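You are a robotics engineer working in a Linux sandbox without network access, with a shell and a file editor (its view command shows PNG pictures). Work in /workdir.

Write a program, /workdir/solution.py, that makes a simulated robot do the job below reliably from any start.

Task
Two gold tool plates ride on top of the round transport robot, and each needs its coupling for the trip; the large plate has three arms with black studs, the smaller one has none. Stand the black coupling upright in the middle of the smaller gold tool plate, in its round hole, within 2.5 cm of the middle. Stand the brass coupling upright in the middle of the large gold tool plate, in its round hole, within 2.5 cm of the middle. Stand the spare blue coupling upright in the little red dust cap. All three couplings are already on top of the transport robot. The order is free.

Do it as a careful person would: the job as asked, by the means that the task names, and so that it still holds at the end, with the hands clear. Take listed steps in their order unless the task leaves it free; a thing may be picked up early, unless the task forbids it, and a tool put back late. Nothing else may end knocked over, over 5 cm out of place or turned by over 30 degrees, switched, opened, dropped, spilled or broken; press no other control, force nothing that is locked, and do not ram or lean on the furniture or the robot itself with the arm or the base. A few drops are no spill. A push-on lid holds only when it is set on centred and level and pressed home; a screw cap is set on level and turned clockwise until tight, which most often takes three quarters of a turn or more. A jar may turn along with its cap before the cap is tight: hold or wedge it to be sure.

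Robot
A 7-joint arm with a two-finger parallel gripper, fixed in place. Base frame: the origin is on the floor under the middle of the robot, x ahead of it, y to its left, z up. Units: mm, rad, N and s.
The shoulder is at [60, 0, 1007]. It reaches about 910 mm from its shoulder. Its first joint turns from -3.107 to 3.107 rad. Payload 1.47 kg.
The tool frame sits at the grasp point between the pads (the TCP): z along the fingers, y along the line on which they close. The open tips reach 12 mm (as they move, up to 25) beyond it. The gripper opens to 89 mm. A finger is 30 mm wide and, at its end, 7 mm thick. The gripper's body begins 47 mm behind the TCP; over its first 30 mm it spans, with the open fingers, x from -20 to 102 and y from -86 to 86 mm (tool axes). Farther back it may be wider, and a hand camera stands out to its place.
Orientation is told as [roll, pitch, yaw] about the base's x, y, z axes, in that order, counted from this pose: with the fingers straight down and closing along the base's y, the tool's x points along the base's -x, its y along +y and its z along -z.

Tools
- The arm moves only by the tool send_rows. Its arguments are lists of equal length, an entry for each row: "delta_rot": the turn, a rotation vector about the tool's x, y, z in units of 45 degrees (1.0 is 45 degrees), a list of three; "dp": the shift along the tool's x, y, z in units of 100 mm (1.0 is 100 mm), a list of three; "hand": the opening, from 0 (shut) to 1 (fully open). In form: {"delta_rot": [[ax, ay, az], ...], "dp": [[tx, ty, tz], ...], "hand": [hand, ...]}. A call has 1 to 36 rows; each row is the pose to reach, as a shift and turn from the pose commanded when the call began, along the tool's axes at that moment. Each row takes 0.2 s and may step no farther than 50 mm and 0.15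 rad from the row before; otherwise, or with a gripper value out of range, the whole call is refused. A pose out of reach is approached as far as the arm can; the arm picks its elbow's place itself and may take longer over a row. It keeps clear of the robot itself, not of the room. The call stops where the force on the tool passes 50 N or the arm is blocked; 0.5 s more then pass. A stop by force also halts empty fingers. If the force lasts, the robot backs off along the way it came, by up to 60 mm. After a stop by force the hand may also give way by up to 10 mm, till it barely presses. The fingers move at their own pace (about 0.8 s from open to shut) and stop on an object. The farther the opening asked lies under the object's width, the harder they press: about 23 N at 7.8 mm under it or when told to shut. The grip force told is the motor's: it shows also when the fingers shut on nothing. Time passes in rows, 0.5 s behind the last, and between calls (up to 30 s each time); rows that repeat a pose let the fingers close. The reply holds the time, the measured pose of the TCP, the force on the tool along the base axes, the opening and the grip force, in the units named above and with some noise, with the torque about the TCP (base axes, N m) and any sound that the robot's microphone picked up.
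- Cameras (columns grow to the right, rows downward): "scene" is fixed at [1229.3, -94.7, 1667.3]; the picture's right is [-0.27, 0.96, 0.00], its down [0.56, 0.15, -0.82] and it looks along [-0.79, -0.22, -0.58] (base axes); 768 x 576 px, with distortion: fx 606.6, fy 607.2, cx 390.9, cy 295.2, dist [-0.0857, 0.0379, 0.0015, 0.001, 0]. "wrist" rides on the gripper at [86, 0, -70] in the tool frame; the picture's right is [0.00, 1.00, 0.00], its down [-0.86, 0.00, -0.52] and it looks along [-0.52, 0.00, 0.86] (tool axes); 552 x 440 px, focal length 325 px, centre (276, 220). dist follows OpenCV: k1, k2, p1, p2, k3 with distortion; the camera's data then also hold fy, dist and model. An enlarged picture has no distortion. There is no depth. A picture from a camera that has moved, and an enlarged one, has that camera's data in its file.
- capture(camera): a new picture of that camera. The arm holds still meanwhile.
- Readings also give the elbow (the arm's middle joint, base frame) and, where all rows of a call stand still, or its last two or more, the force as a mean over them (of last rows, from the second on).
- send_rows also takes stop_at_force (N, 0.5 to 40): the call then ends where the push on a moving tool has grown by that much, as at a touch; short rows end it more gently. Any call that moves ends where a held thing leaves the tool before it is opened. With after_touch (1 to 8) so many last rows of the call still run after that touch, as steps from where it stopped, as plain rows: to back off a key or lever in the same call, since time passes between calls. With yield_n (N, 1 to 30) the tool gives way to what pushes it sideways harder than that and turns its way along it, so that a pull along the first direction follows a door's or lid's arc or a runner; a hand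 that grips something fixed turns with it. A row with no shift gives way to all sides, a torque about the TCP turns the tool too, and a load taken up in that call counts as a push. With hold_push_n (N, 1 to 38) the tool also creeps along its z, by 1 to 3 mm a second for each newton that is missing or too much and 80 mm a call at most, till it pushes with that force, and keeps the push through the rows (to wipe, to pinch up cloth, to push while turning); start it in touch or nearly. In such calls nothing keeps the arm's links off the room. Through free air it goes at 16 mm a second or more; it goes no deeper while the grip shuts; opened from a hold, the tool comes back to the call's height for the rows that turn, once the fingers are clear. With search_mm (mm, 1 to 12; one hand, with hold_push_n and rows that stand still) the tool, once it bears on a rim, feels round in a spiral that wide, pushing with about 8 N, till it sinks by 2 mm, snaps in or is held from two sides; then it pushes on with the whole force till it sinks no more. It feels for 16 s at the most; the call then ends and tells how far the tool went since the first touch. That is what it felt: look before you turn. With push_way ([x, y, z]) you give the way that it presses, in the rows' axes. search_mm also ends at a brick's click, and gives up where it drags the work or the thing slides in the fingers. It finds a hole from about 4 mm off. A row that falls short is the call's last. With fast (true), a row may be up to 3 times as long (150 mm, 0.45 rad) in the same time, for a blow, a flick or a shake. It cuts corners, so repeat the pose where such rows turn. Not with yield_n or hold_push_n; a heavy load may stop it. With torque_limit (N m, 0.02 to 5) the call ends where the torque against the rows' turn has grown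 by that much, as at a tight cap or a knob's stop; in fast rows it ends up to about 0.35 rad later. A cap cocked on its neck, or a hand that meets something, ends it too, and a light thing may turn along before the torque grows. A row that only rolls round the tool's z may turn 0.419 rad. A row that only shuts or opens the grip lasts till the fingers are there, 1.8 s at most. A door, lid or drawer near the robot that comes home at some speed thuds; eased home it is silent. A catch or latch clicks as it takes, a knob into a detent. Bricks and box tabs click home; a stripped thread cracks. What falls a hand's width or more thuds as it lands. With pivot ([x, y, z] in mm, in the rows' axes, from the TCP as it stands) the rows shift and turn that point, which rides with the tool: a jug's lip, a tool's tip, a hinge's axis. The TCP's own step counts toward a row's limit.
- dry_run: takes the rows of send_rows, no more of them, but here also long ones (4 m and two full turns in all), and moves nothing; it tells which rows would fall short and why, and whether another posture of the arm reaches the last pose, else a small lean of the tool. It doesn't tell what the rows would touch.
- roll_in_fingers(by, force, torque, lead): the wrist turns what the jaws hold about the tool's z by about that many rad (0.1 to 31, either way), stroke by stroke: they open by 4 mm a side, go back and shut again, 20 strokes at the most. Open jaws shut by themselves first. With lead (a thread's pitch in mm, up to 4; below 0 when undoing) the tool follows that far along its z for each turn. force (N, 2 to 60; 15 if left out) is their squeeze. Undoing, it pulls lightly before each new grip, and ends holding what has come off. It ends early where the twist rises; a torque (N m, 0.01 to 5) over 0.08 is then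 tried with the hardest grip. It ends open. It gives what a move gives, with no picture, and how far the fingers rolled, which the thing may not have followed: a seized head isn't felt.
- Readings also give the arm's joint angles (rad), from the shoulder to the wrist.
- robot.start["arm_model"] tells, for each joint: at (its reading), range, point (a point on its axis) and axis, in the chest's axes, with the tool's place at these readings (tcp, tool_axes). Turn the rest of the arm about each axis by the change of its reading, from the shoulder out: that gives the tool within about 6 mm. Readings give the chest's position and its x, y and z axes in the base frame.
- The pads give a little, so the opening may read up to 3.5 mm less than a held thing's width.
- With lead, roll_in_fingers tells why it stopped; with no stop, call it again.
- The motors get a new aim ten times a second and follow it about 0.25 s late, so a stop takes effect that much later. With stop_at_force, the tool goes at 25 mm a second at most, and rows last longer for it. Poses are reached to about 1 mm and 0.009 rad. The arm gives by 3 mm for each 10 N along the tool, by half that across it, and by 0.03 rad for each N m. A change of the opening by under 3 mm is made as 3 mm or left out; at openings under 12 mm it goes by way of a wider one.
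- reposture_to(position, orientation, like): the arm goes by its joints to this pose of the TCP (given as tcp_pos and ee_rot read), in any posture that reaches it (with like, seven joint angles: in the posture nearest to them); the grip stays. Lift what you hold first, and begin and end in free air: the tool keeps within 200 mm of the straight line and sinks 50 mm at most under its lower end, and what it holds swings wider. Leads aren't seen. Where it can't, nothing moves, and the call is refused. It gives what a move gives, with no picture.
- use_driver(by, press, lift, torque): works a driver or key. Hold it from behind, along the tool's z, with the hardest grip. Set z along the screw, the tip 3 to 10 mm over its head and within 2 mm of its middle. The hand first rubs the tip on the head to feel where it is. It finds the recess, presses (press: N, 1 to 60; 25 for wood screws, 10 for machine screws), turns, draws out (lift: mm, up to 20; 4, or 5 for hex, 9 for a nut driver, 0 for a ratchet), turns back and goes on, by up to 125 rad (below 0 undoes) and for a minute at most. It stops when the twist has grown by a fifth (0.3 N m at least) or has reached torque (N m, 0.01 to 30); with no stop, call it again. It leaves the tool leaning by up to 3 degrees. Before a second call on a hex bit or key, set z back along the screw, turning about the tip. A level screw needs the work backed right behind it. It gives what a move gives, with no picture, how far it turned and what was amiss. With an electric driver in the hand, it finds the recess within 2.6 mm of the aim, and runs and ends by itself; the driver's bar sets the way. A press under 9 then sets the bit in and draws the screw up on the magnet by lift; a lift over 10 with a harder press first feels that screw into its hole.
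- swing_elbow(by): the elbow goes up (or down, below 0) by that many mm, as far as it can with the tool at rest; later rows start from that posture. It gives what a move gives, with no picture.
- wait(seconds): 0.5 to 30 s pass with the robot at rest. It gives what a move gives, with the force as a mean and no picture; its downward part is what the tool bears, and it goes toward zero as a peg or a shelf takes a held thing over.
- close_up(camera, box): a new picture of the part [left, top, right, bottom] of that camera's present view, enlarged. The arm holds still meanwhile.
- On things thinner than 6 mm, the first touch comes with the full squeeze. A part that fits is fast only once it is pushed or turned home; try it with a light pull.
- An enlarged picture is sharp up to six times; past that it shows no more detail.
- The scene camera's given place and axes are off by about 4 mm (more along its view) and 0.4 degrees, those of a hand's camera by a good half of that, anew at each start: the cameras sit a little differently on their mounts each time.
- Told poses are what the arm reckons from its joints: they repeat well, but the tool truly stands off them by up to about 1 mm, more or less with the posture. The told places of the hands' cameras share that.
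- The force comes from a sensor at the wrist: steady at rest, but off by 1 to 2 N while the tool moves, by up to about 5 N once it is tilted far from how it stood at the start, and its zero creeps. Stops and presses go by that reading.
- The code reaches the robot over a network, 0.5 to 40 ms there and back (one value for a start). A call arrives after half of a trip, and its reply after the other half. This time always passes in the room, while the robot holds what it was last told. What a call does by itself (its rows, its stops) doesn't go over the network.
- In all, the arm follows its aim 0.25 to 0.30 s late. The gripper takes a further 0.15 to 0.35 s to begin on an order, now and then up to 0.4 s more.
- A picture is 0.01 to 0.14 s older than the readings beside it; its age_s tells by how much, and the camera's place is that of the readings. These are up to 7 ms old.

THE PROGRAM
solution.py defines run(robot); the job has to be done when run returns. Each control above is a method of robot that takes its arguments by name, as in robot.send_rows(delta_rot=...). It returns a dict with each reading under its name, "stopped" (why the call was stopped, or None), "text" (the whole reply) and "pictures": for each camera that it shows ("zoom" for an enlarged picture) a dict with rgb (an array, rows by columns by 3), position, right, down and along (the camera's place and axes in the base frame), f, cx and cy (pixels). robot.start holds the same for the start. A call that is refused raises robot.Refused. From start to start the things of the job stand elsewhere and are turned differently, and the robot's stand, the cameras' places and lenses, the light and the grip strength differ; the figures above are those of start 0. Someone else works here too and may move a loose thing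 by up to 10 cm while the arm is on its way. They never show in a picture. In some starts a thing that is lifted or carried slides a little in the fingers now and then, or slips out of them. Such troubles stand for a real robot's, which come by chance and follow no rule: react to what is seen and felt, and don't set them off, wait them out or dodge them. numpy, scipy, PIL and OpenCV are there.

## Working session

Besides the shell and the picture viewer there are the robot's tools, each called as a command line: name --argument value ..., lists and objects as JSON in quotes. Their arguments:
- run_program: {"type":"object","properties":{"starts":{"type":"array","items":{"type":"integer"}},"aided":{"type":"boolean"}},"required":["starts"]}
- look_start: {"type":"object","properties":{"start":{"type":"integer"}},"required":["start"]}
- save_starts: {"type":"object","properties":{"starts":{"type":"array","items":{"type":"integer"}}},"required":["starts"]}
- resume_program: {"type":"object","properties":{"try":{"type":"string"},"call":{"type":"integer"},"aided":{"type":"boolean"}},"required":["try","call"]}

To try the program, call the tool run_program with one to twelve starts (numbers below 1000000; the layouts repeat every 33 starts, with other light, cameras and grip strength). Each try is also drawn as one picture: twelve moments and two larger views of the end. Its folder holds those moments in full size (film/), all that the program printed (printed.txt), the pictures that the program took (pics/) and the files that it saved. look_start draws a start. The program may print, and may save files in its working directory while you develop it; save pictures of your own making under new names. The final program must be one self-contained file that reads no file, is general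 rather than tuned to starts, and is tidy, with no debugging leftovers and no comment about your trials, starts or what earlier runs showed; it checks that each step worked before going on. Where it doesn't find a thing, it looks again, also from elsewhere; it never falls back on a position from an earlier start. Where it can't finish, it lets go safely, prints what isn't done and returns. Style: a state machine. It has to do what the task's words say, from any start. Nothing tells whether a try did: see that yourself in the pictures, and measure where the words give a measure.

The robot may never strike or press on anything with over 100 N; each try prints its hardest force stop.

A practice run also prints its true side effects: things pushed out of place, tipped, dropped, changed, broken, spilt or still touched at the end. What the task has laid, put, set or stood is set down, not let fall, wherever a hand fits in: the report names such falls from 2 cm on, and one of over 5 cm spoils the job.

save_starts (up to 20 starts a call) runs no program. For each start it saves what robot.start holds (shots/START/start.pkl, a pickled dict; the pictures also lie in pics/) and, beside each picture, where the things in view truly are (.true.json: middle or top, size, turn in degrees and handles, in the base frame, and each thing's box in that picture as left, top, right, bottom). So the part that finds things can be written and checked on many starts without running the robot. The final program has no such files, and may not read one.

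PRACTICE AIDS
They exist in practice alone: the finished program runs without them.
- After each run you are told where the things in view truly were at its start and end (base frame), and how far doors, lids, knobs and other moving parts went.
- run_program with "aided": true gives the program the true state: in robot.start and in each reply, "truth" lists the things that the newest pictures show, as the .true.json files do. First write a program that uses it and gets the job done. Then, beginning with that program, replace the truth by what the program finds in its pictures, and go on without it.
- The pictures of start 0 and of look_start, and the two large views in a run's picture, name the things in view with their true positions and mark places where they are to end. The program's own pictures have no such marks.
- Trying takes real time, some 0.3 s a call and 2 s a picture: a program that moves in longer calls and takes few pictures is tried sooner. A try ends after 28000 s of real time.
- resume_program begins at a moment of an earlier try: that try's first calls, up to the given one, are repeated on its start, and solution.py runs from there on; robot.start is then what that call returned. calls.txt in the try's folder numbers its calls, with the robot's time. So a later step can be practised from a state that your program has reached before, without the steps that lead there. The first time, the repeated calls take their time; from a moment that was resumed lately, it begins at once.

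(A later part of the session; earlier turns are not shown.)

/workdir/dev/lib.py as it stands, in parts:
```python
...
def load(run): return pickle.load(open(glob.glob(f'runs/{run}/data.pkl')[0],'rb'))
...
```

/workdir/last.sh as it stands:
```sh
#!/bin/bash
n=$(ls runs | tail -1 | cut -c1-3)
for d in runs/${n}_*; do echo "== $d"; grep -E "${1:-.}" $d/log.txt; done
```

run_program --starts '[0,1,2,3,4,5,6,7,8,9,10,11]' --aided true

```text
start 0: the program ran to its end; ended at 340 s after 224 calls; force stops 0; side effects: none; picture: runs/014_start0/film.png
truly, at the start (base frame, mm): black coupling middle [530.0, -201.0, 1067.0], turned -119.0 degrees; tool plate middle [780.0, -301.0, 1070.0], turned 45.0 degrees; brass coupling middle [348.0, -497.0, 1067.0], turned -37.0 degrees; large tool plate middle [566.0, -543.0, 1070.0], turned 7.0 degrees; blue coupling middle [412.0, -346.0, 1067.0], turned -87.0 degrees; dust cap top [606.0, -199.0, 1044.0], turned 71.0 degrees
truly, at the end (base frame, mm): black coupling middle [774.0, -307.0, 1075.0], turned 152.0 degrees; tool plate middle [780.0, -301.0, 1070.0], turned 45.0 degrees; brass coupling middle [575.0, -541.0, 1075.0], turned -29.0 degrees; large tool plate middle [566.0, -543.0, 1070.0], turned 7.0 degrees; blue coupling middle [615.0, -207.0, 1073.0], turned -66.0 degrees; dust cap top [615.0, -207.0, 1044.0], turned 72.0 degrees; dust cap middle [615.0, -207.0, 1049.0], turned 72.0 degrees
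truly, parts that move: transport robot stop button slides from 0 (shut) to 8 (open) mm: 0 at the start, 0 to 0 on the way, 0 at the end; transport robot power switch turns from 0 (shut) to 90 (open) degrees: 90 at the start, 90 to 90 on the way, 90 at the end; load booking button slides from 0 (shut) to 4 (open) mm: -0 at the start, -0 to -0 on the way, -0 at the end
All three couplings stand in their places.

start 1: the program ran to its end; ended at 580 s after 287 calls; force stops 0; side effects: none; picture: runs/014_start1/film.png
truly, at the start (base frame, mm): black coupling middle [354.0, 414.0, 1067.0], turned 60.0 degrees; tool plate middle [608.0, 557.0, 1070.0], turned -112.0 degrees; brass coupling middle [717.0, 91.0, 1067.0], turned -176.0 degrees; large tool plate middle [733.0, 299.0, 1070.0], turned 160.0 degrees; blue coupling middle [509.0, 89.0, 1067.0], turned 148.0 degrees; dust cap top [493.0, 244.0, 1044.0], turned -93.0 degrees; dust cap middle [493.0, 244.0, 1049.0], turned -93.0 degrees
truly, at the end (base frame, mm): black coupling middle [610.0, 565.0, 1075.0], turned -5.0 degrees; tool plate middle [608.0, 557.0, 1070.0], turned -112.0 degrees; brass coupling middle [725.0, 304.0, 1075.0], turned -129.0 degrees; large tool plate middle [733.0, 299.0, 1070.0], turned 160.0 degrees; blue coupling middle [493.0, 245.0, 1073.0], turned 165.0 degrees; dust cap top [493.0, 245.0, 1044.0], turned -93.0 degrees; dust cap middle [493.0, 245.0, 1049.0], turned -93.0 degrees
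truly, parts that move: transport robot stop button slides from 0 (shut) to 8 (open) mm: 0 at the start, 0 to 0 on the way, 0 at the end; transport robot power switch turns from 0 (shut) to 90 (open) degrees: 90 at the start, 90 to 90 on the way, 90 at the end
All three couplings stand in their places.

start 2: the program ran to its end; ended at 159 s after 106 calls; force stops 0; side effects: none; picture: runs/014_start2/film.png
truly, at the start (base frame, mm): black coupling middle [469.0, -230.0, 1067.0], turned 39.0 degrees; tool plate middle [808.0, -199.0, 1070.0], turned 57.0 degrees; brass coupling middle [461.0, -429.0, 1067.0], turned -132.0 degrees; large tool plate middle [643.0, -577.0, 1070.0], turned 123.0 degrees; blue coupling middle [468.0, -154.0, 1067.0], turned -176.0 degrees; dust cap top [474.0, -309.0, 1044.0], turned 116.0 degrees; dust cap middle [474.0, -309.0, 1049.0], turned 116.0 degrees
truly, at the end (base frame, mm): black coupling middle [804.0, -206.0, 1075.0], turned 54.0 degrees; tool plate middle [808.0, -199.0, 1070.0], turned 57.0 degrees; brass coupling middle [638.0, -568.0, 1075.0], turned -143.0 degrees; large tool plate middle [643.0, -577.0, 1070.0], turned 123.0 degrees; blue coupling middle [474.0, -308.0, 1073.0], turned -97.0 degrees; dust cap top [474.0, -308.0, 1044.0], turned 116.0 degrees; dust cap middle [474.0, -308.0, 1049.0], turned 116.0 degrees
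truly, parts that move: transport robot stop button slides from 0 (shut) to 8 (open) mm: 0 at the start, 0 to 0 on the way, 0 at the end; transport robot power switch turns from 0 (shut) to 90 (open) degrees: 90 at the start, 90 to 90 on the way, 90 at the end; load booking button slides from 0 (shut) to 4 (open) mm: -0 at the start, -0 to -0 on the way, -0 at the end
All three couplings stand in their places.

start 3: the program ran to its end; ended at 132 s after 94 calls; force stops 0; side effects: none; picture: runs/014_start3/film.png
truly, at the start (base frame, mm): black coupling middle [409.0, 317.0, 1067.0], turned 131.0 degrees; tool plate middle [680.0, 509.0, 1070.0], turned -56.0 degrees; brass coupling middle [547.0, 106.0, 1067.0], turned -11.0 degrees; large tool plate middle [800.0, 136.0, 1070.0], turned -101.0 degrees; blue coupling middle [516.0, 277.0, 1067.0], turned -44.0 degrees; dust cap top [602.0, 411.0, 1044.0], turned -24.0 degrees; dust cap middle [602.0, 411.0, 1049.0], turned -24.0 degrees
truly, at the end (base frame, mm): black coupling middle [676.0, 515.0, 1075.0], turned 114.0 degrees; tool plate middle [680.0, 509.0, 1070.0], turned -56.0 degrees; brass coupling middle [799.0, 127.0, 1075.0], turned -23.0 degrees; large tool plate middle [800.0, 136.0, 1070.0], turned -101.0 degrees; blue coupling middle [602.0, 411.0, 1073.0], turned -38.0 degrees; dust cap top [602.0, 411.0, 1044.0], turned -24.0 degrees; dust cap middle [602.0, 411.0, 1049.0], turned -24.0 degrees
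truly, parts that move: transport robot stop button slides from 0 (shut) to 8 (open) mm: 0 at the start, 0 to 0 on the way, 0 at the end; transport robot power switch turns from 0 (shut) to 90 (open) degrees: 90 at the start, 90 to 90 on the way, 90 at the end
All three couplings stand in their places.

start 4: the program ran to its end; ended at 133 s after 93 calls; force stops 0; side effects: none; picture: runs/014_start4/film.png
truly, at the start (base frame, mm): black coupling middle [295.0, -574.0, 1067.0], turned -114.0 degrees; tool plate middle [466.0, -646.0, 1070.0], turned 148.0 degrees; brass coupling middle [297.0, -426.0, 1067.0], turned -67.0 degrees; large tool plate middle [145.0, -751.0, 1070.0], turned -75.0 degrees; blue coupling middle [252.0, -536.0, 1067.0], turned 124.0 degrees; dust cap top [174.0, -502.0, 1044.0], turned -152.0 degrees; dust cap middle [174.0, -502.0, 1049.0], turned -152.0 degrees
truly, at the end (base frame, mm): black coupling middle [473.0, -650.0, 1075.0], turned -123.0 degrees; tool plate middle [466.0, -646.0, 1070.0], turned 148.0 degrees; brass coupling middle [147.0, -759.0, 1075.0], turned -89.0 degrees; large tool plate middle [145.0, -751.0, 1070.0], turned -75.0 degrees; blue coupling middle [174.0, -502.0, 1073.0], turned 118.0 degrees; dust cap top [174.0, -503.0, 1044.0], turned -152.0 degrees; dust cap middle [174.0, -503.0, 1049.0], turned -152.0 degrees
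truly, parts that move: transport robot stop button slides from 0 (shut) to 8 (open) mm: 0 at the start, 0 to 0 on the way, 0 at the end
All three couplings stand in their places.

start 5: the program ran to its end; ended at 132 s after 91 calls; force stops 0; side effects: none; picture: runs/014_start5/film.png
truly, at the start (base frame, mm): black coupling middle [226.0, -554.0, 1067.0], turned 73.0 degrees; tool plate middle [545.0, -607.0, 1070.0], turned -107.0 degrees; brass coupling middle [129.0, -412.0, 1067.0], turned 45.0 degrees; large tool plate middle [279.0, -814.0, 1070.0], turned -153.0 degrees; blue coupling middle [293.0, -439.0, 1067.0], turned -91.0 degrees; dust cap top [298.0, -313.0, 1044.0], turned 45.0 degrees; dust cap middle [298.0, -313.0, 1049.0], turned 45.0 degrees
truly, at the end (base frame, mm): black coupling middle [547.0, -600.0, 1075.0], turned 105.0 degrees; tool plate middle [545.0, -607.0, 1070.0], turned -107.0 degrees; brass coupling middle [271.0, -817.0, 1075.0], turned 40.0 degrees; large tool plate middle [279.0, -814.0, 1070.0], turned -153.0 degrees; blue coupling middle [299.0, -313.0, 1073.0], turned -82.0 degrees; dust cap top [298.0, -313.0, 1044.0], turned 45.0 degrees; dust cap middle [298.0, -313.0, 1049.0], turned 45.0 degrees
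truly, parts that move: transport robot stop button slides from 0 (shut) to 8 (open) mm: 0 at the start, 0 to 0 on the way, 0 at the end; transport robot power switch turns from 0 (shut) to 90 (open) degrees: 90 at the start, 90 to 90 on the way, 90 at the end
All three couplings stand in their places.

start 6: the program ran to its end; ended at 220 s after 152 calls; force stops 0; side effects: none; picture: runs/014_start6/film.png
truly, at the start (base frame, mm): black coupling middle [239.0, -364.0, 1067.0], turned 56.0 degrees; tool plate middle [409.0, -682.0, 1070.0], turned 114.0 degrees; brass coupling middle [53.0, -510.0, 1067.0], turned -112.0 degrees; large tool plate middle [114.0, -833.0, 1070.0], turned -17.0 degrees; blue coupling middle [203.0, -494.0, 1067.0], turned 130.0 degrees; dust cap top [257.0, -608.0, 1044.0], turned -44.0 degrees; dust cap middle [257.0, -608.0, 1049.0], turned -44.0 degrees
truly, at the end (base frame, mm): black coupling middle [413.0, -688.0, 1075.0], turned 42.0 degrees; tool plate middle [409.0, -682.0, 1070.0], turned 114.0 degrees; brass coupling middle [71.0, -470.0, 1067.0], turned -109.0 degrees; large tool plate middle [114.0, -833.0, 1070.0], turned -17.0 degrees; blue coupling middle [258.0, -609.0, 1073.0], turned 132.0 degrees; dust cap top [257.0, -608.0, 1044.0], turned -44.0 degrees; dust cap middle [257.0, -608.0, 1049.0], turned -44.0 degrees
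truly, parts that move: transport robot stop button slides from 0 (shut) to 8 (open) mm: 0 at the start, 0 to 0 on the way, 0 at the end; transport robot power switch turns from 0 (shut) to 90 (open) degrees: 90 at the start, 90 to 90 on the way, 90 at the end
Not done: the brass coupling does not stand in the large plate.

start 7: the program ran to its end; ended at 134 s after 95 calls; force stops 0; side effects: none; picture: runs/014_start7/film.png
truly, at the start (base frame, mm): black coupling middle [127.0, -614.0, 1067.0], turned -43.0 degrees; tool plate middle [347.0, -655.0, 1070.0], turned 22.0 degrees; brass coupling middle [159.0, -653.0, 1067.0], turned -168.0 degrees; large tool plate middle [42.0, -806.0, 1070.0], turned 25.0 degrees; blue coupling middle [72.0, -557.0, 1067.0], turned 17.0 degrees; dust cap top [246.0, -426.0, 1044.0], turned -21.0 degrees; dust cap middle [246.0, -426.0, 1049.0], turned -21.0 degrees
truly, at the end (base frame, mm): black coupling middle [340.0, -658.0, 1075.0], turned -41.0 degrees; tool plate middle [347.0, -655.0, 1070.0], turned 22.0 degrees; brass coupling middle [141.0, -826.0, 1075.0], turned -151.0 degrees; large tool plate middle [133.0, -829.0, 1070.0], turned 26.0 degrees; blue coupling middle [246.0, -426.0, 1073.0], turned 39.0 degrees; dust cap top [246.0, -426.0, 1044.0], turned -21.0 degrees; dust cap middle [246.0, -426.0, 1049.0], turned -21.0 degrees
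truly, parts that move: transport robot power switch turns from 0 (shut) to 90 (open) degrees: 90 at the start, 90 to 90 on the way, 90 at the end; load booking button slides from 0 (shut) to 4 (open) mm: -0 at the start, -0 to -0 on the way, -0 at the end; transport robot stop button slides from 0 (shut) to 8 (open) mm: 0 at the start, 0 to 0 on the way, 0 at the end
All three couplings stand in their places.

start 8: the program ran to its end; ended at 912 s after 504 calls; force stops 0; side effects: coupling tipped; picture: runs/014_start8/film.png
truly, at the start (base frame, mm): black coupling middle [566.0, -189.0, 1067.0], turned 82.0 degrees; tool plate middle [766.0, -131.0, 1070.0], turned -10.0 degrees; brass coupling middle [414.0, -50.0, 1067.0], turned -10.0 degrees; large tool plate middle [775.0, -385.0, 1070.0], turned 162.0 degrees; blue coupling middle [498.0, -147.0, 1067.0], turned -148.0 degrees; dust cap top [586.0, -113.0, 1044.0], turned -161.0 degrees
truly, at the end (base frame, mm): black coupling middle [758.0, -130.0, 1075.0], turned 82.0 degrees; tool plate middle [766.0, -131.0, 1070.0], turned -10.0 degrees; brass coupling middle [448.0, -113.0, 1055.0], turned -27.0 degrees; large tool plate middle [775.0, -385.0, 1070.0], turned 162.0 degrees; blue coupling middle [588.0, -113.0, 1073.0], turned -141.0 degrees; dust cap top [588.0, -113.0, 1044.0], turned -161.0 degrees; dust cap middle [588.0, -113.0, 1049.0], turned -161.0 degrees
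truly, parts that move: transport robot stop button slides from 0 (shut) to 8 (open) mm: 0 at the start, 0 to 0 on the way, 0 at the end; transport robot power switch turns from 0 (shut) to 90 (open) degrees: 90 at the start, 90 to 90 on the way, 90 at the end
Not done: the brass coupling does not stand in the large plate.

start 9: the program ran to its end; ended at 277 s after 178 calls; force stops 0; side effects: none; picture: runs/014_start9/film.png
truly, at the start (base frame, mm): black coupling middle [625.0, 48.0, 1067.0], turned 160.0 degrees; tool plate middle [770.0, 285.0, 1070.0], turned -42.0 degrees; brass coupling middle [531.0, 107.0, 1067.0], turned -65.0 degrees; large tool plate middle [697.0, -98.0, 1070.0], turned 59.0 degrees; blue coupling middle [421.0, 161.0, 1067.0], turned 112.0 degrees; dust cap top [412.0, 90.0, 1044.0], turned 154.0 degrees; dust cap middle [412.0, 90.0, 1049.0], turned 154.0 degrees
truly, at the end (base frame, mm): black coupling middle [764.0, 292.0, 1075.0], turned -97.0 degrees; tool plate middle [770.0, 285.0, 1070.0], turned -42.0 degrees; brass coupling middle [702.0, -91.0, 1075.0], turned 167.0 degrees; large tool plate middle [697.0, -98.0, 1070.0], turned 59.0 degrees; blue coupling middle [413.0, 91.0, 1073.0], turned 15.0 degrees; dust cap top [412.0, 91.0, 1044.0], turned 154.0 degrees; dust cap middle [412.0, 91.0, 1049.0], turned 154.0 degrees
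truly, parts that move: transport robot power switch turns from 0 (shut) to 90 (open) degrees: 90 at the start, 90 to 90 on the way, 90 at the end; transport robot stop button slides from 0 (shut) to 8 (open) mm: 0 at the start, 0 to 0 on the way, 0 at the end
All three couplings stand in their places.

start 10: the program ran to its end; ended at 189 s after 134 calls; force stops 0; side effects: none; picture: runs/014_start10/film.png
truly, at the start (base frame, mm): black coupling middle [537.0, -162.0, 1067.0], turned -108.0 degrees; tool plate middle [773.0, -47.0, 1070.0], turned -92.0 degrees; brass coupling middle [542.0, -240.0, 1067.0], turned -49.0 degrees; large tool plate middle [726.0, -475.0, 1070.0], turned 52.0 degrees; blue coupling middle [432.0, -300.0, 1067.0], turned 73.0 degrees; dust cap top [466.0, -224.0, 1044.0], turned -102.0 degrees; dust cap middle [466.0, -224.0, 1049.0], turned -102.0 degrees
truly, at the end (base frame, mm): black coupling middle [774.0, -39.0, 1075.0], turned -92.0 degrees; tool plate middle [773.0, -47.0, 1070.0], turned -92.0 degrees; brass coupling middle [732.0, -470.0, 1075.0], turned -50.0 degrees; large tool plate middle [726.0, -475.0, 1070.0], turned 52.0 degrees; blue coupling middle [466.0, -224.0, 1073.0], turned 79.0 degrees; dust cap top [466.0, -224.0, 1044.0], turned -102.0 degrees; dust cap middle [466.0, -224.0, 1049.0], turned -102.0 degrees
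truly, parts that move: transport robot power switch turns from 0 (shut) to 90 (open) degrees: 90 at the start, 90 to 90 on the way, 90 at the end; transport robot stop button slides from 0 (shut) to 8 (open) mm: 0 at the start, 0 to 0 on the way, 0 at the end; load booking button slides from 0 (shut) to 4 (open) mm: -0 at the start, -0 to -0 on the way, -0 at the end
All three couplings stand in their places.

start 11: the program ran to its end; ended at 269 s after 180 calls; force stops 0; side effects: none; picture: runs/014_start11/film.png
truly, at the start (base frame, mm): black coupling middle [429.0, -318.0, 1067.0], turned 148.0 degrees; tool plate middle [790.0, -96.0, 1070.0], turned 27.0 degrees; brass coupling middle [417.0, -428.0, 1067.0], turned 35.0 degrees; large tool plate middle [679.0, -492.0, 1070.0], turned 170.0 degrees; blue coupling middle [539.0, -342.0, 1067.0], turned 6.0 degrees; dust cap top [440.0, -50.0, 1044.0], turned -78.0 degrees; dust cap middle [440.0, -50.0, 1049.0], turned -78.0 degrees
truly, at the end (base frame, mm): black coupling middle [783.0, -100.0, 1075.0], turned 131.0 degrees; tool plate middle [790.0, -96.0, 1070.0], turned 27.0 degrees; brass coupling middle [669.0, -491.0, 1075.0], turned 36.0 degrees; large tool plate middle [679.0, -492.0, 1070.0], turned 170.0 degrees; blue coupling middle [440.0, -50.0, 1073.0], turned 36.0 degrees; dust cap top [440.0, -51.0, 1044.0], turned -78.0 degrees; dust cap middle [440.0, -51.0, 1049.0], turned -78.0 degrees
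truly, parts that move: transport robot stop button slides from 0 (shut) to 8 (open) mm: 0 at the start, 0 to 0 on the way, 0 at the end; transport robot power switch turns from 0 (shut) to 90 (open) degrees: 90 at the start, 90 to 90 on the way, 90 at the end; load booking button slides from 0 (shut) to 4 (open) mm: -0 at the start, -0 to -0 on the way, -0 at the end
All three couplings stand in their places.
```

```bash
cd /workdir; ./last.sh 'RESULT|SLID|stop:|LOW|Error|replan>|feel>|search>|give_up|report>' | cut -c1-170 | head -120
```

```text
== runs/014_start0
      stop: stopped in row 5: the held thing left the tool; the commanded pose is  [ 524. -199. 1178.] [0.2, -0.4, -0.5] gap 0.0
      stop: stopped in row 17: the held thing left the tool; the commanded pose is [ 614. -229. 1172.] [0.2, -0.4, -0.4] gap 0.0
      stop: stopped in row 5: the held thing left the tool; the commanded pose is  [ 517. -177. 1152.] [-0.1, 0.0, 0.8] gap 0.0
      stop: stopped in row 5: the held thing left the tool; the commanded pose is  [ 410. -345. 1174.] [-0.3, 0.2, 0.0] gap 0.0
340s #81 report>None cpu0 
RESULT [('black', 0.5, 1075.0, 0), ('brass', 1.2, 1075.0, 0), ('blue', 0.0, 1073.0, 5)]
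== runs/014_start1
      stop: stopped in row 6: the held thing left the tool; the commanded pose is  [ 435.  457. 1181.] [1.1, -1.1, 0.8] gap 0.0
      stop: stopped in row 5: the held thing left the tool; the commanded pose is  [ 507.   89. 1168.] [0.5, 0.0, -0.3] gap 0.0
580s #116 report>None cpu0 
RESULT [('black', 0.8, 1075.0, 0), ('brass', 1.7, 1075.0, 0), ('blue', 0.0, 1073.0, 0)]
== runs/014_start10
      stop: stopped in row 8: the held thing left the tool; the commanded pose is  [ 665.  -83. 1183.] [-0.1, 0.3, -0.1] gap 0.0
      stop: stopped in row 5: the held thing left the tool; the commanded pose is  [ 533. -235. 1170.] [0.0, 0.6, -0.3] gap 0.0
      stop: stopped in row 5: the held thing left the tool; the commanded pose is  [ 533. -235. 1177.] [-0.1, 0.2, -0.5] gap 0.0
120s #33 carry>lower cpu0 brass@[ 664 -421 1155] e[1.1 0.2 3.5] lean 0/3 large plate e[ 0.8 -1.5] SLID [-2.4 -0.4  1.1]
128s #34 lower>release cpu0 brass@[ 733 -469 1103] e[ 1.9  0.8 26.5] lean 0/3 large plate e[ 0.3 -1.5] SLID [-2.2  0.3  1.7] touch 4.5
188s #49 report>None cpu0 
RESULT [('black', 1.4, 1075.0, 0), ('brass', 2.3, 1075.0, 0), ('blue', 0.0, 1073.0, 0)]
== runs/014_start11
      stop: stopped in row 10: the held thing left the tool; the commanded pose is [ 582. -234. 1181.] [-0.2, -0.2, -1.0] gap 0.0
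      stop: stopped in row 7: the held thing left the tool; the commanded pose is  [ 570. -162. 1160.] [-0.1, -0.1, -0.8] gap 0.0
      stop: stopped in row 5: the held thing left the tool; the commanded pose is  [ 585. -228. 1148.] [0.0, 0.0, -0.2] gap 0.0
269s #64 report>None cpu0 
RESULT [('black', 0.7, 1075.0, 0), ('brass', 1.2, 1075.0, 0), ('blue', 1.0, 1073.0, 0)]
== runs/014_start2
      stop: stopped in row 5: the held thing left the tool; the commanded pose is  [ 467. -153. 1175.] [-0.5, -0.5, 0.3] gap 0.0
159s #37 report>None cpu0 
RESULT [('black', 0.7, 1075.0, 0), ('brass', 0.9, 1075.0, 0), ('blue', 0.0, 1073.0, 0)]
== runs/014_start3
132s #32 report>None cpu0 
RESULT [('black', 1.6, 1075.0, 0), ('brass', 1.1, 1075.0, 0), ('blue', 0.0, 1073.0, 0)]
== runs/014_start4
133s #32 report>None cpu0 
RESULT [('black', 0.7, 1075.0, 0), ('brass', 1.3, 1075.0, 0), ('blue', 1.0, 1073.0, 0)]
== runs/014_start5
      LOW ELBOW [-190.8, -125.0, 1107.0] [-2.766, 1.384, 2.648, 2.299, -1.061, 1.845, 0.941]
      LOW ELBOW [-63.1, -249.1, 1113.8] [-2.201, 1.276, 2.005, 1.841, -1.829, 1.201, 0.824]
      LOW ELBOW [8.0, -269.0, 1123.9] [-1.939, 1.234, 1.981, 1.838, -1.806, 1.166, 0.838]
      LOW ELBOW [-67.1, -252.9, 1099.9] [-2.21, 1.312, 1.934, 1.655, -1.957, 1.121, 0.787]
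      LOW ELBOW [-126.1, -215.9, 1091.9] [-2.452, 1.346, 1.955, 1.656, -1.983, 1.141, 0.773]
132s #31 report>None cpu0 
RESULT [('black', 1.5, 1075.0, 0), ('brass', 1.2, 1075.0, 0), ('blue', 1.0, 1073.0, 0)]
== runs/014_start6
      LOW ELBOW [-230.2, -53.0, 1051.0] [-3.061, 1.569, 2.546, 2.281, -1.532, 1.915, 0.925]
      LOW ELBOW [-210.2, -126.0, 1005.0] [-2.82, 1.712, 2.438, 2.365, -1.96, 1.693, 0.848]
      LOW ELBOW [-214.1, -111.0, 976.9] [-2.882, 1.798, 2.351, 2.461, -2.025, 1.655, 0.859]
      LOW ELBOW [-215.0, -97.1, 947.1] [-2.941, 1.888, 2.251, 2.545, -2.108, 1.621, 0.855]
      LOW ELBOW [-215.0, -97.1, 947.1] [-2.941, 1.888, 2.251, 2.545, -2.108, 1.621, 0.855]
      LOW ELBOW [-209.1, -126.9, 1004.8] [-2.813, 1.712, 2.442, 2.365, -1.96, 1.7, 0.852]
      LOW ELBOW [-98.0, -248.1, 1056.0] [-2.286, 1.504, 2.178, 1.583, -2.258, 1.428, 0.73]
      stop: stopped in row 4: the arm was blocked (forearm on something outside);  [ 122. -746. 1179.] [0.7, -0.2, -1.7] gap 29.5
      LOW ELBOW [-82.1, -256.0, 1060.9] [-2.229, 1.485, 2.155, 1.464, -2.267, 1.379, 0.696]
70s #16 replan>carry cpu0 brass@[ 124 -734 1155] e[ 1.8 25.4  3.5] lean 0/0
      LOW ELBOW [-96.9, -247.1, 1060.9] [-2.286, 1.485, 2.159, 1.571, -2.244, 1.417, 0.735]
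      stop: stopped in row 4: the arm was blocked (forearm on something outside);  [ 120. -752. 1179.] [0.7, -0.1, -1.6] gap 29.5
      LOW ELBOW [-78.9, -257.0, 1066.0] [-2.218, 1.466, 2.136, 1.429, -2.262, 1.367, 0.691]
73s #17 replan>carry cpu0 brass@[ 124 -735 1155] e[ 4.9 30.2  2.5] lean 0/1
      LOW ELBOW [-99.1, -244.9, 1062.9] [-2.297, 1.478, 2.152, 1.576, -2.229, 1.401, 0.744]
      LOW ELBOW [-100.0, -245.2, 1062.8] [-2.3, 1.478, 2.154, 1.573, -2.227, 1.4, 0.74]
      stop: stopped in row 4: the arm was blocked (forearm on something outside);  [ 121. -753. 1179.] [0.8, -0.5, -2.3] gap 29.5
      LOW ELBOW [-79.0, -257.0, 1065.2] [-2.22, 1.466, 2.133, 1.428, -2.26, 1.354, 0.688]
77s #18 replan>carry cpu0 brass@[ 124 -734 1155] e[ 2.9 31.6  2.5] lean 0/1
      LOW ELBOW [-215.9, -111.1, 1008.9] [-2.866, 1.707, 2.496, 2.454, -1.857, 1.703, 0.89]
      LOW ELBOW [-217.1, -108.9, 1005.0] [-2.873, 1.719, 2.487, 2.468, -1.862, 1.698, 0.89]
      LOW ELBOW [-220.0, -93.1, 970.0] [-2.946, 1.824, 2.381, 2.585, -1.946, 1.656, 0.895]
      LOW ELBOW [-220.0, -93.1, 970.0] [-2.946, 1.824, 2.381, 2.585, -1.946, 1.656, 0.895]
      LOW ELBOW [-219.9, -82.1, 945.9] [-2.99, 1.897, 2.302, 2.651, -2.016, 1.639, 0.887]
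      LOW ELBOW [-219.9, -82.1, 945.9] [-2.99, 1.897, 2.302, 2.651, -2.014, 1.639, 0.887]
      LOW ELBOW [-219.1, -99.2, 980.9] [-2.916, 1.792, 2.423, 2.546, -1.916, 1.676, 0.894]
      LOW ELBOW [-222.9, -87.0, 1039.9] [-2.925, 1.618, 2.658, 2.279, -1.484, 2.117, 0.981]
      LOW ELBOW [-179.9, -165.7, 1065.0] [-2.63, 1.525, 2.592, 2.279, -1.393, 1.948, 0.958]
      LOW ELBOW [-211.0, -124.0, 999.0] [-2.815, 1.74, 2.515, 2.456, -1.887, 1.759, 0.876]
      LOW ELBOW [-214.1, -109.8, 969.0] [-2.876, 1.833, 2.429, 2.557, -1.953, 1.724, 0.881]
      LOW ELBOW [-213.1, -95.1, 934.0] [-2.941, 1.941, 2.318, 2.651, -2.047, 1.693, 0.866]
      LOW ELBOW [-213.0, -94.9, 935.1] [-2.941, 1.939, 2.32, 2.651, -2.047, 1.695, 0.866]
      LOW ELBOW [-211.0, -124.1, 1001.1] [-2.817, 1.735, 2.513, 2.454, -1.885, 1.756, 0.881]
      LOW ELBOW [-95.1, -249.0, 1058.2] [-2.274, 1.499, 2.175, 1.557, -2.258, 1.421, 0.721]
      stop: stopped in row 3: the arm was blocked (forearm on something outside);  [ 120. -742. 1182.] [0.7, -0.1, -1.5] gap 29.5
      LOW ELBOW [-84.3, -255.8, 1058.1] [-2.232, 1.499, 2.173, 1.48, -2.279, 1.393, 0.691]
110s #26 replan>carry cpu0 brass@[ 122 -737 1155] e[ 2.4 16.6  0.5] lean 0/0
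      LOW ELBOW [-95.1, -249.0, 1058.0] [-2.276, 1.499, 2.175, 1.571, -2.257, 1.435, 0.73]
      stop: stopped in row 4: the arm was blocked (forearm on something outside);  [ 116. -753. 1181.] [0.2, -0.2, -1.8] gap 29.5
      LOW ELBOW [-84.0, -250.1, 1079.9] [-2.255, 1.405, 2.073, 1.417, -2.19, 1.314, 0.728]
114s #27 replan>carry cpu0 brass@[ 124 -735 1155] e[ 8.1 29.4  1.5] lean 0/0
      LOW ELBOW [-104.1, -238.1, 1080.0] [-2.334, 1.408, 2.089, 1.559, -2.155, 1.349, 0.771]
      stop: stopped in row 5: the arm was blocked (forearm on something outside);  [ 120. -776. 1176.] [0.5, 0.0, -1.8] gap 29.5
      LOW ELBOW [-66.0, -259.9, 1078.9] [-2.182, 1.407, 2.058, 1.295, -2.201, 1.26, 0.677]
116s #28 replan>carry cpu0 brass@[ 124 -735 1155] e[ 4.  53.5  6.5] lean 0/0
      LOW ELBOW [-221.0, -96.1, 1022.1] [-2.92, 1.662, 2.475, 2.45, -1.82, 1.644, 0.901]
      LOW ELBOW [-222.0, -95.0, 1018.0] [-2.927, 1.672, 2.464, 2.463, -1.829, 1.637, 0.901]
      LOW ELBOW [-225.9, -79.1, 985.0] [-2.998, 1.772, 2.36, 2.58, -1.915, 1.595, 0.909]
      LOW ELBOW [-225.9, -79.1, 985.0] [-2.997, 1.772, 2.36, 2.578, -1.915, 1.597, 0.909]
      LOW ELBOW [-227.1, -67.0, 965.0] [-3.049, 1.831, 2.279, 2.644, -1.977, 1.566, 0.908]
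      LOW ELBOW [-227.1, -67.0, 965.0] [-3.049, 1.831, 2.279, 2.644, -1.977, 1.566, 0.908]
      LOW ELBOW [-225.9, -83.0, 997.9] [-2.978, 1.731, 2.396, 2.539, -1.878, 1.604, 0.909]
      LOW ELBOW [-194.0, -134.9, 1084.9] [-2.754, 1.45, 2.553, 2.292, -1.33, 1.817, 0.942]
      LOW ELBOW [-223.2, -87.1, 1039.1] [-2.925, 1.62, 2.655, 2.279, -1.487, 2.114, 0.984]
      LOW ELBOW [-212.0, -120.9, 1000.1] [-2.826, 1.738, 2.515, 2.457, -1.881, 1.752, 0.883]
      LOW ELBOW [-213.8, -110.0, 967.0] [-2.875, 1.843, 2.431, 2.562, -1.957, 1.73, 0.883]
      LOW ELBOW [-214.0, -92.0, 935.0] [-2.951, 1.937, 2.321, 2.656, -2.039, 1.689, 0.874]
      LOW ELBOW [-213.9, -92.0, 936.0] [-2.951, 1.937, 2.321, 2.656, -2.039, 1.689, 0.874]
      LOW ELBOW [-210.8, -123.9, 998.9] [-2.815, 1.744, 2.519, 2.459, -1.885, 1.763, 0.881]
      LOW ELBOW [-95.0, -248.9, 1057.9] [-2.276, 1.499, 2.171, 1.559, -2.262, 1.415, 0.73]
      stop: stopped in row 4: the arm was blocked; the commanded pose is now the m [ 110. -752. 1184.] [0.4, -0.4, -1.8] gap 29.5
      LOW ELBOW [-87.9, -249.1, 1076.0] [-2.265, 1.424, 2.091, 1.431, -2.208, 1.314, 0.724]
153s #36 replan>carry cpu0 brass@[ 123 -738 1155] e[14.  27.2 -1.5] lean 0/0
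      LOW ELBOW [-103.0, -239.1, 1077.0] [-2.327, 1.421, 2.1, 1.562, -2.173, 1.36, 0.773]
      stop: stopped in row 6: the arm was blocked (forearm on something outside);  [ 109. -784. 1182.] [1.3, 1.0, -1.6] gap 29.5
      LOW ELBOW [-61.0, -260.9, 1082.0] [-2.166, 1.396, 2.059, 1.244, -2.208, 1.25, 0.66]
156s #37 replan>carry cpu0 brass@[ 124 -735 1155] e[15.  61.4  0.5] lean 0/0
      LOW ELBOW [-104.1, -238.0, 1078.0] [-2.33, 1.414, 2.089, 1.567, -2.166, 1.358, 0.778]
      LOW ELBOW [-104.9, -236.9, 1078.1] [-2.337, 1.417, 2.093, 1.569, -2.169, 1.344, 0.782]
      stop: stopped in row 6: the arm was blocked (forearm on something outside);  [ 113. -785. 1180.] [0.3, -0.4, -1.5] gap 29.5
      LOW ELBOW [-64.0, -256.1, 1095.1] [-2.192, 1.335, 1.97, 1.239, -2.128, 1.189, 0.7]
161s #38 replan>give_up cpu0 brass@[ 124 -734 1155] e[11.8 63.5  2.5] lean 0/0
      LOW ELBOW [-223.9, -88.9, 1022.9] [-2.95, 1.655, 2.457, 2.464, -1.819, 1.614, 0.913]
      LOW ELBOW [-228.9, -62.0, 971.1] [-3.065, 1.81, 2.274, 2.642, -1.97, 1.545, 0.925]
171s #38 give_up>release cpu0 brass@[ 124 -734 1155] e[  52.8 -264.5   86.5] lean 0/0
```

```bash
cd /workdir; grep -v LOW runs/014_start6/log.txt | head -12 | cut -c1-190; grep -n "LOW" runs/014_start6/log.txt | head -2; head -12 runs/014_start6/calls.txt | cut -c1-250; python - <<'E'
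import pickle,numpy as np
for s in (4,5,6,7):
    d=pickle.load(open(f'shots/{s}/start.pkl','rb')); print(s,d['tcp_pos'],d['joint angles'],d['elbow'])
E
```

```text
8s #0 begin>choose cpu3 off [-0.7  1.7 -0.1] large plate e[-2.1 -0. ] small plate e[-1.4  0.2] cap e[ 0.2 -0.7]
11s #1 choose>choose cpu0 black@[ 240 -365 1068] e[ 0.8 -0.8  0. ] lean 0/0
15s #3 inspect>plan cpu2 black@[ 239 -363 1068] e[0.2 0.5 0. ] lean 0/0
15s #3 plan>approach cpu1 t50 pick 2 [ -0. -50.  -0.] seat 5 [-13. -48. -15.]
25s #6 approach>grasp cpu1 black@[ 240 -364 1068] e[0.6 0.4 0. ] lean 0/0
28s #6 grasp>carry cpu0 black@[ 240 -364 1068] e[  0.6  -0.6 -81. ] lean 0/0 gap 30.0
32s #7 carry>lower cpu0 black@[ 395 -613 1155] e[ 0.3 -0.1 -1.5] lean 0/0 small plate e[-0.   1.7]
40s #8 lower>release cpu0 black@[ 413 -688 1103] e[-0.  -0.1 26.5] lean 0/0 small plate e[0.4 1.6] touch 0.3
42s #8 release>choose cpu0 black@[ 413 -688 1075] e[ 0.5  0.2 -0.2] lean 0/0
48s #10 inspect>choose cpu1 black@[ 413 -688 1075] e[ 0.4  0.2 -0.5] lean 0/0
53s #12 inspect>plan cpu2 brass@[  53 -510 1068] e[-0.4  0.1  0. ] lean 0/0
53s #12 plan>approach cpu1 t60 pick 2 [ -0. -60.  -0.] seat 3 [ -5. -60.  -5.]
11:      LOW ELBOW [-230.2, -53.0, 1051.0] [-3.061, 1.569, 2.546, 2.281, -1.532, 1.915, 0.925]
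14:      LOW ELBOW [-210.2, -126.0, 1005.0] [-2.82, 1.712, 2.438, 2.365, -1.96, 1.693, 0.848]
1 5.0 s send_rows
2 7.3 s send_rows
3 8.4 s reposture_to
4 8.4 s capture
5 11.0 s send_rows
6 11.0 s capture
7 12.7 s send_rows
8 12.8 s capture
9 14.9 s send_rows
10 14.9 s capture
11 19.9 s send_rows
12 19.9 s capture
4 [29.0, -319.0, 1285.9] [-1.686, -0.25, 0.012, 1.333, 0.005, 2.059, 1.47] [62.8, 20.9, 1304.0]
5 [-14.2, -361.4, 1251.2] [-1.798, -0.18, 0.019, 1.389, 0.003, 1.93, 1.365] [61.3, -0.1, 1305.0]
6 [203.2, -334.6, 1250.9] [-1.166, -0.195, 0.0, 1.407, 0.0, 1.93, 1.976] [57.9, 5.0, 1304.9]
7 [-73.0, -312.2, 1275.8] [-1.93, -0.216, -0.033, 1.34, -0.005, 2.019, 1.176] [63.0, 11.9, 1304.0]
```

```bash
cd /workdir; tail -22 runs/014_start0/log.txt | cut -c1-170; echo; grep -v "release>\|grasp>" runs/014_start1/log.txt | cut -c1-150 | head -60
```

```text
273s #62 inspect>choose cpu1 brass@[ 575 -542 1075] e[ 0.4 -1.3 -0.5] lean 0/0
277s #64 inspect>plan cpu2 blue@[ 412 -347 1068] e[ 0.5 -0.7  0. ] lean 0/0
277s #64 plan>approach cpu0 t10 pick 0 [  0. -10.   0.] seat 0 [  0. -10.  -0.]
286s #67 approach>grasp cpu1 blue@[ 412 -346 1068] e[-0.4 -0.   0. ] lean 0/0
      stop: stopped in row 5: the held thing left the tool; the commanded pose is  [ 410. -345. 1174.] [-0.3, 0.2, 0.0] gap 0.0
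288s #67 grasp>carry cpu0 blue@[ 412 -346 1068] e[-6.4  4.  -2. ] lean 0/7 gap 0.0
288s #67 carry>lost cpu0 blue@[ 412 -346 1068] e[-6.4  4.  -2. ] lean 0/7 cap e[ 0.6 -0.3]
290s #68 lost>choose cpu0 blue@[ 415 -349 1068] e[-0.3 -0.3  0. ] lean 0/0
295s #70 inspect>plan cpu1 blue@[ 416 -349 1068] e[ 0.5 -0.5  0. ] lean 0/0
295s #70 plan>approach cpu0 t10 pick 0 [ -0. -10.   0.] seat 0 [ -0. -10.  -0.]
302s #73 approach>grasp cpu1 blue@[ 415 -349 1068] e[-0.5 -0.2  0. ] lean 0/0
306s #73 grasp>carry cpu0 blue@[ 415 -349 1068] e[ -0.5  -0.2 -80. ] lean 0/0 gap 28.8
308s #74 carry>lower cpu0 blue@[ 572 -190 1153] e[-0.3 -0.5  1.5] lean 0/0 cap e[ 0.4 -0.8]
316s #75 lower>stir cpu0 blue@[ 613 -207 1101] e[ 0.4  0.2 27.5] lean 0/0 cap e[ 0.6 -1. ] touch 2.7
322s #75 stir>release cpu0 blue@[ 613 -207 1101] e[-0.6  0.2 26.5] lean 0/5 touch 4.4
324s #75 release>choose cpu0 blue@[ 613 -207 1077] e[-1.5 -0.   3.9] lean 0/5
329s #77 inspect>choose cpu0 blue@[ 618 -208 1073] e[ 3.1 -1.3 -0.5] lean 0/5
333s #79 inspect>choose cpu1 black@[ 775 -308 1075] e[ 1.3 -1.4 -0.5] lean 0/0
337s #81 inspect>choose cpu1 brass@[ 576 -542 1075] e[ 0.6 -1.  -0.5] lean 0/0
340s #81 finish>report cpu0 
340s #81 report>None cpu0 
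RESULT [('black', 0.5, 1075.0, 0), ('brass', 1.2, 1075.0, 0), ('blue', 0.0, 1073.0, 5)]

9s #0 begin>choose cpu4 off [-0.8 -2.3 -5. ] large plate e[-2.1  2.4] small plate e[-1.3 -0.4] cap e[-0.7  0.9]
11s #1 choose>choose cpu0 black@[ 354  415 1068] e[-0.3  0.9  0. ] lean 0/0
16s #3 inspect>plan cpu2 black@[ 353  415 1068] e[-0.8  0.7  0. ] lean 0/0
16s #3 plan>approach cpu1 t50 pick 2 [ -0. -50.  -0.] seat 5 [  0. -50.   0.]
25s #6 approach>grasp cpu1 black@[ 354  415 1068] e[-0.3  0.8  0. ] lean 0/0
      stop: stopped in row 6: the held thing left the tool; the commanded pose is  [ 435.  457. 1181.] [1.1, -1.1, 0.8] gap 0.0
30s #6 carry>lost cpu0 black@[ 354  415 1068] e[ 11.7 -72.2  12. ] lean 0/85 small plate e[0.1 6.9]
32s #7 lost>choose cpu1 black@[ 343  489 1054] e[-0.3  2.1 -1. ] lean 87/85 az 142
36s #9 inspect>plan cpu2 black@[ 342  488 1054] e[-0.7  0.8 -1. ] lean 87/85 az 142
36s #9 plan>approach cpu5 t70 pick 5 [-17.   3.  80.] stand 16 [ -0. -70.  -0.]
53s #12 approach>choose cpu2 black@[ 341  489 1054] e[-2.  2. -1.] lean 87/85 az 143
61s #14 inspect>plan cpu2 black@[ 343  488 1054] e[-0.3  0.8 -1. ] lean 87/85 az 142
61s #14 plan>approach cpu6 t70 pick 5 [-17.   3.  80.] stand 16 [ -0. -70.  -0.]
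79s #17 approach>choose cpu2 black@[ 342  488 1054] e[-1.3  1.4 -1. ] lean 87/85 az 144
87s #19 inspect>plan cpu2 black@[ 342  488 1054] e[-0.6  0.7 -1. ] lean 87/85 az 142
87s #19 plan>approach cpu7 t70 pick 5 [-17.   3.  80.] stand 16 [ -0. -70.  -0.]
106s #22 approach>choose cpu1 black@[ 341  489 1054] e[-2.  2. -1.] lean 87/85 az 143
114s #24 inspect>plan cpu2 black@[ 342  488 1054] e[-0.7  0.7 -1. ] lean 87/85 az 142
114s #24 plan>approach cpu6 t70 pick 5 [-17.   3.  80.] stand 16 [ -0. -70.  -0.]
132s #27 approach>choose cpu1 black@[ 341  489 1054] e[-2.2  1.9 -1. ] lean 87/85 az 143
140s #29 inspect>plan cpu2 black@[ 342  488 1054] e[-0.9  0.7 -1. ] lean 87/85 az 143
140s #29 plan>approach cpu9 t70 pick 5 [-17.   3.  80.] stand 16 [ -0. -70.  -0.]
162s #32 approach>choose cpu2 black@[ 342  488 1054] e[-1.2  1.2 -1. ] lean 87/85 az 143
170s #34 inspect>plan cpu2 black@[ 342  488 1054] e[-0.8  0.5 -1. ] lean 87/85 az 142
170s #34 plan>approach cpu8 t70 pick 5 [-17.   3.  80.] stand 16 [ -0. -70.  -0.]
190s #37 approach>choose cpu2 black@[ 342  488 1054] e[-1.4  1.3 -1. ] lean 87/85 az 143
198s #39 inspect>plan cpu3 black@[ 342  488 1054] e[-0.8  0.7 -1. ] lean 87/85 az 142
198s #39 plan>approach cpu8 t70 pick 5 [-17.   3.  80.] stand 16 [ -0. -70.  -0.]
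219s #42 approach>choose cpu1 black@[ 341  488 1054] e[-1.7  1.3 -1. ] lean 87/85 az 143
227s #44 inspect>plan cpu2 black@[ 342  488 1054] e[-1.   0.7 -1. ] lean 87/85 az 142
227s #44 plan>approach cpu8 t70 pick 5 [-17.   3.  80.] stand 16 [ -0. -70.  -0.]
247s #47 approach>choose cpu2 black@[ 341  489 1054] e[-1.8  1.6 -1. ] lean 87/85 az 143
255s #49 inspect>plan cpu2 black@[ 342  487 1054] e[-0.8  0.3 -1. ] lean 87/85 az 142
255s #49 plan>approach cpu6 t70 pick 5 [-17.   3.  80.] stand 16 [ -0. -70.  -0.]
274s #52 approach>choose cpu1 black@[ 341  489 1054] e[-1.9  1.5 -1. ] lean 87/85 az 143
282s #54 inspect>plan cpu2 black@[ 342  488 1054] e[-0.7  0.7 -1. ] lean 87/85 az 142
282s #54 plan>approach cpu8 t70 pick 5 [-17.   3.  80.] stand 16 [ -0. -70.  -0.]
303s #57 approach>choose cpu2 black@[ 342  488 1054] e[-1.2  1.3 -1. ] lean 87/85 az 144
312s #59 inspect>plan cpu3 black@[ 342  488 1054] e[-0.8  0.9 -1. ] lean 87/85 az 142
312s #59 plan>approach cpu10 t70 pick 5 [-17.   3.  80.] stand 16 [ -0. -70.  -0.]
335s #62 approach>choose cpu2 black@[ 341  488 1054] e[-1.6  1.4 -1. ] lean 87/85 az 143
343s #64 inspect>plan cpu2 black@[ 342  488 1054] e[-0.7  1.1 -1. ] lean 87/85 az 142
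343s #64 plan>approach cpu6 t70 pick 5 [-17.   3.  80.] stand 16 [ -0. -70.  -0.]
361s #67 approach>choose cpu1 black@[ 341  489 1054] e[-1.9  1.7 -1. ] lean 87/85 az 143
370s #69 inspect>plan cpu3 black@[ 342  488 1054] e[-0.8  1.1 -1. ] lean 87/85 az 142
370s #69 plan>approach cpu7 t70 pick 5 [-17.   3.  80.] stand 16 [ -0. -70.  -0.]
390s #72 approach>choose cpu2 black@[ 341  489 1054] e[-1.5  1.6 -1. ] lean 87/85 az 144
398s #74 inspect>plan cpu2 black@[ 342  488 1054] e[-0.9  0.8 -1. ] lean 87/85 az 143
398s #74 plan>approach cpu7 t70 pick 5 [-17.   3.  80.] stand 16 [ -0. -70.  -0.]
417s #77 approach>grasp cpu2 black@[ 341  488 1054] e[-1.7  1.4 -1. ] lean 87/85 az 144
425s #78 carry>lower cpu1 black@[ 391  388 1148] e[-0.8  0.9  2. ] lean 0/2 small plate e[-1.8 -0.8]
434s #79 lower>release cpu1 black@[ 391  388 1096] e[ 0.2  0.9 27. ] lean 0/2 small plate e[-1.1 -0.7] touch 2.0
440s #81 inspect>plan cpu1 black@[ 391  389 1068] e[-0.9  1.1  0. ] lean 0/0
440s #81 plan>approach cpu1 t50 pick 2 [  0. -50.   0.] seat 5 [  9. -49.  10.]
449s #84 approach>grasp cpu1 black@[ 392  389 1068] e[-0.3  0.9  0. ] lean 0/0
456s #85 carry>lower cpu1 black@[ 566  500 1155] e[ 0.7 -1.1 -0.5] lean 0/1 small plate e[-0.4  0.2]
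465s #86 lower>release cpu0 black@[ 610  565 1103] e[ 0.4  0.4 26.5] lean 0/1 small plate e[-0.3 -0.1] touch 0.3
472s #88 inspect>choose cpu1 black@[ 610  566 1075] e[-0.5  0.9 -0.5] lean 0/0
479s #90 inspect>plan cpu2 brass@[ 717   92 1068] e[-0.3  0.7  0. ] lean 0/0
479s #90 plan>approach cpu2 t40 pick 1 [  0. -40.   0.] seat 3 [ 20. -35.  30.]
```

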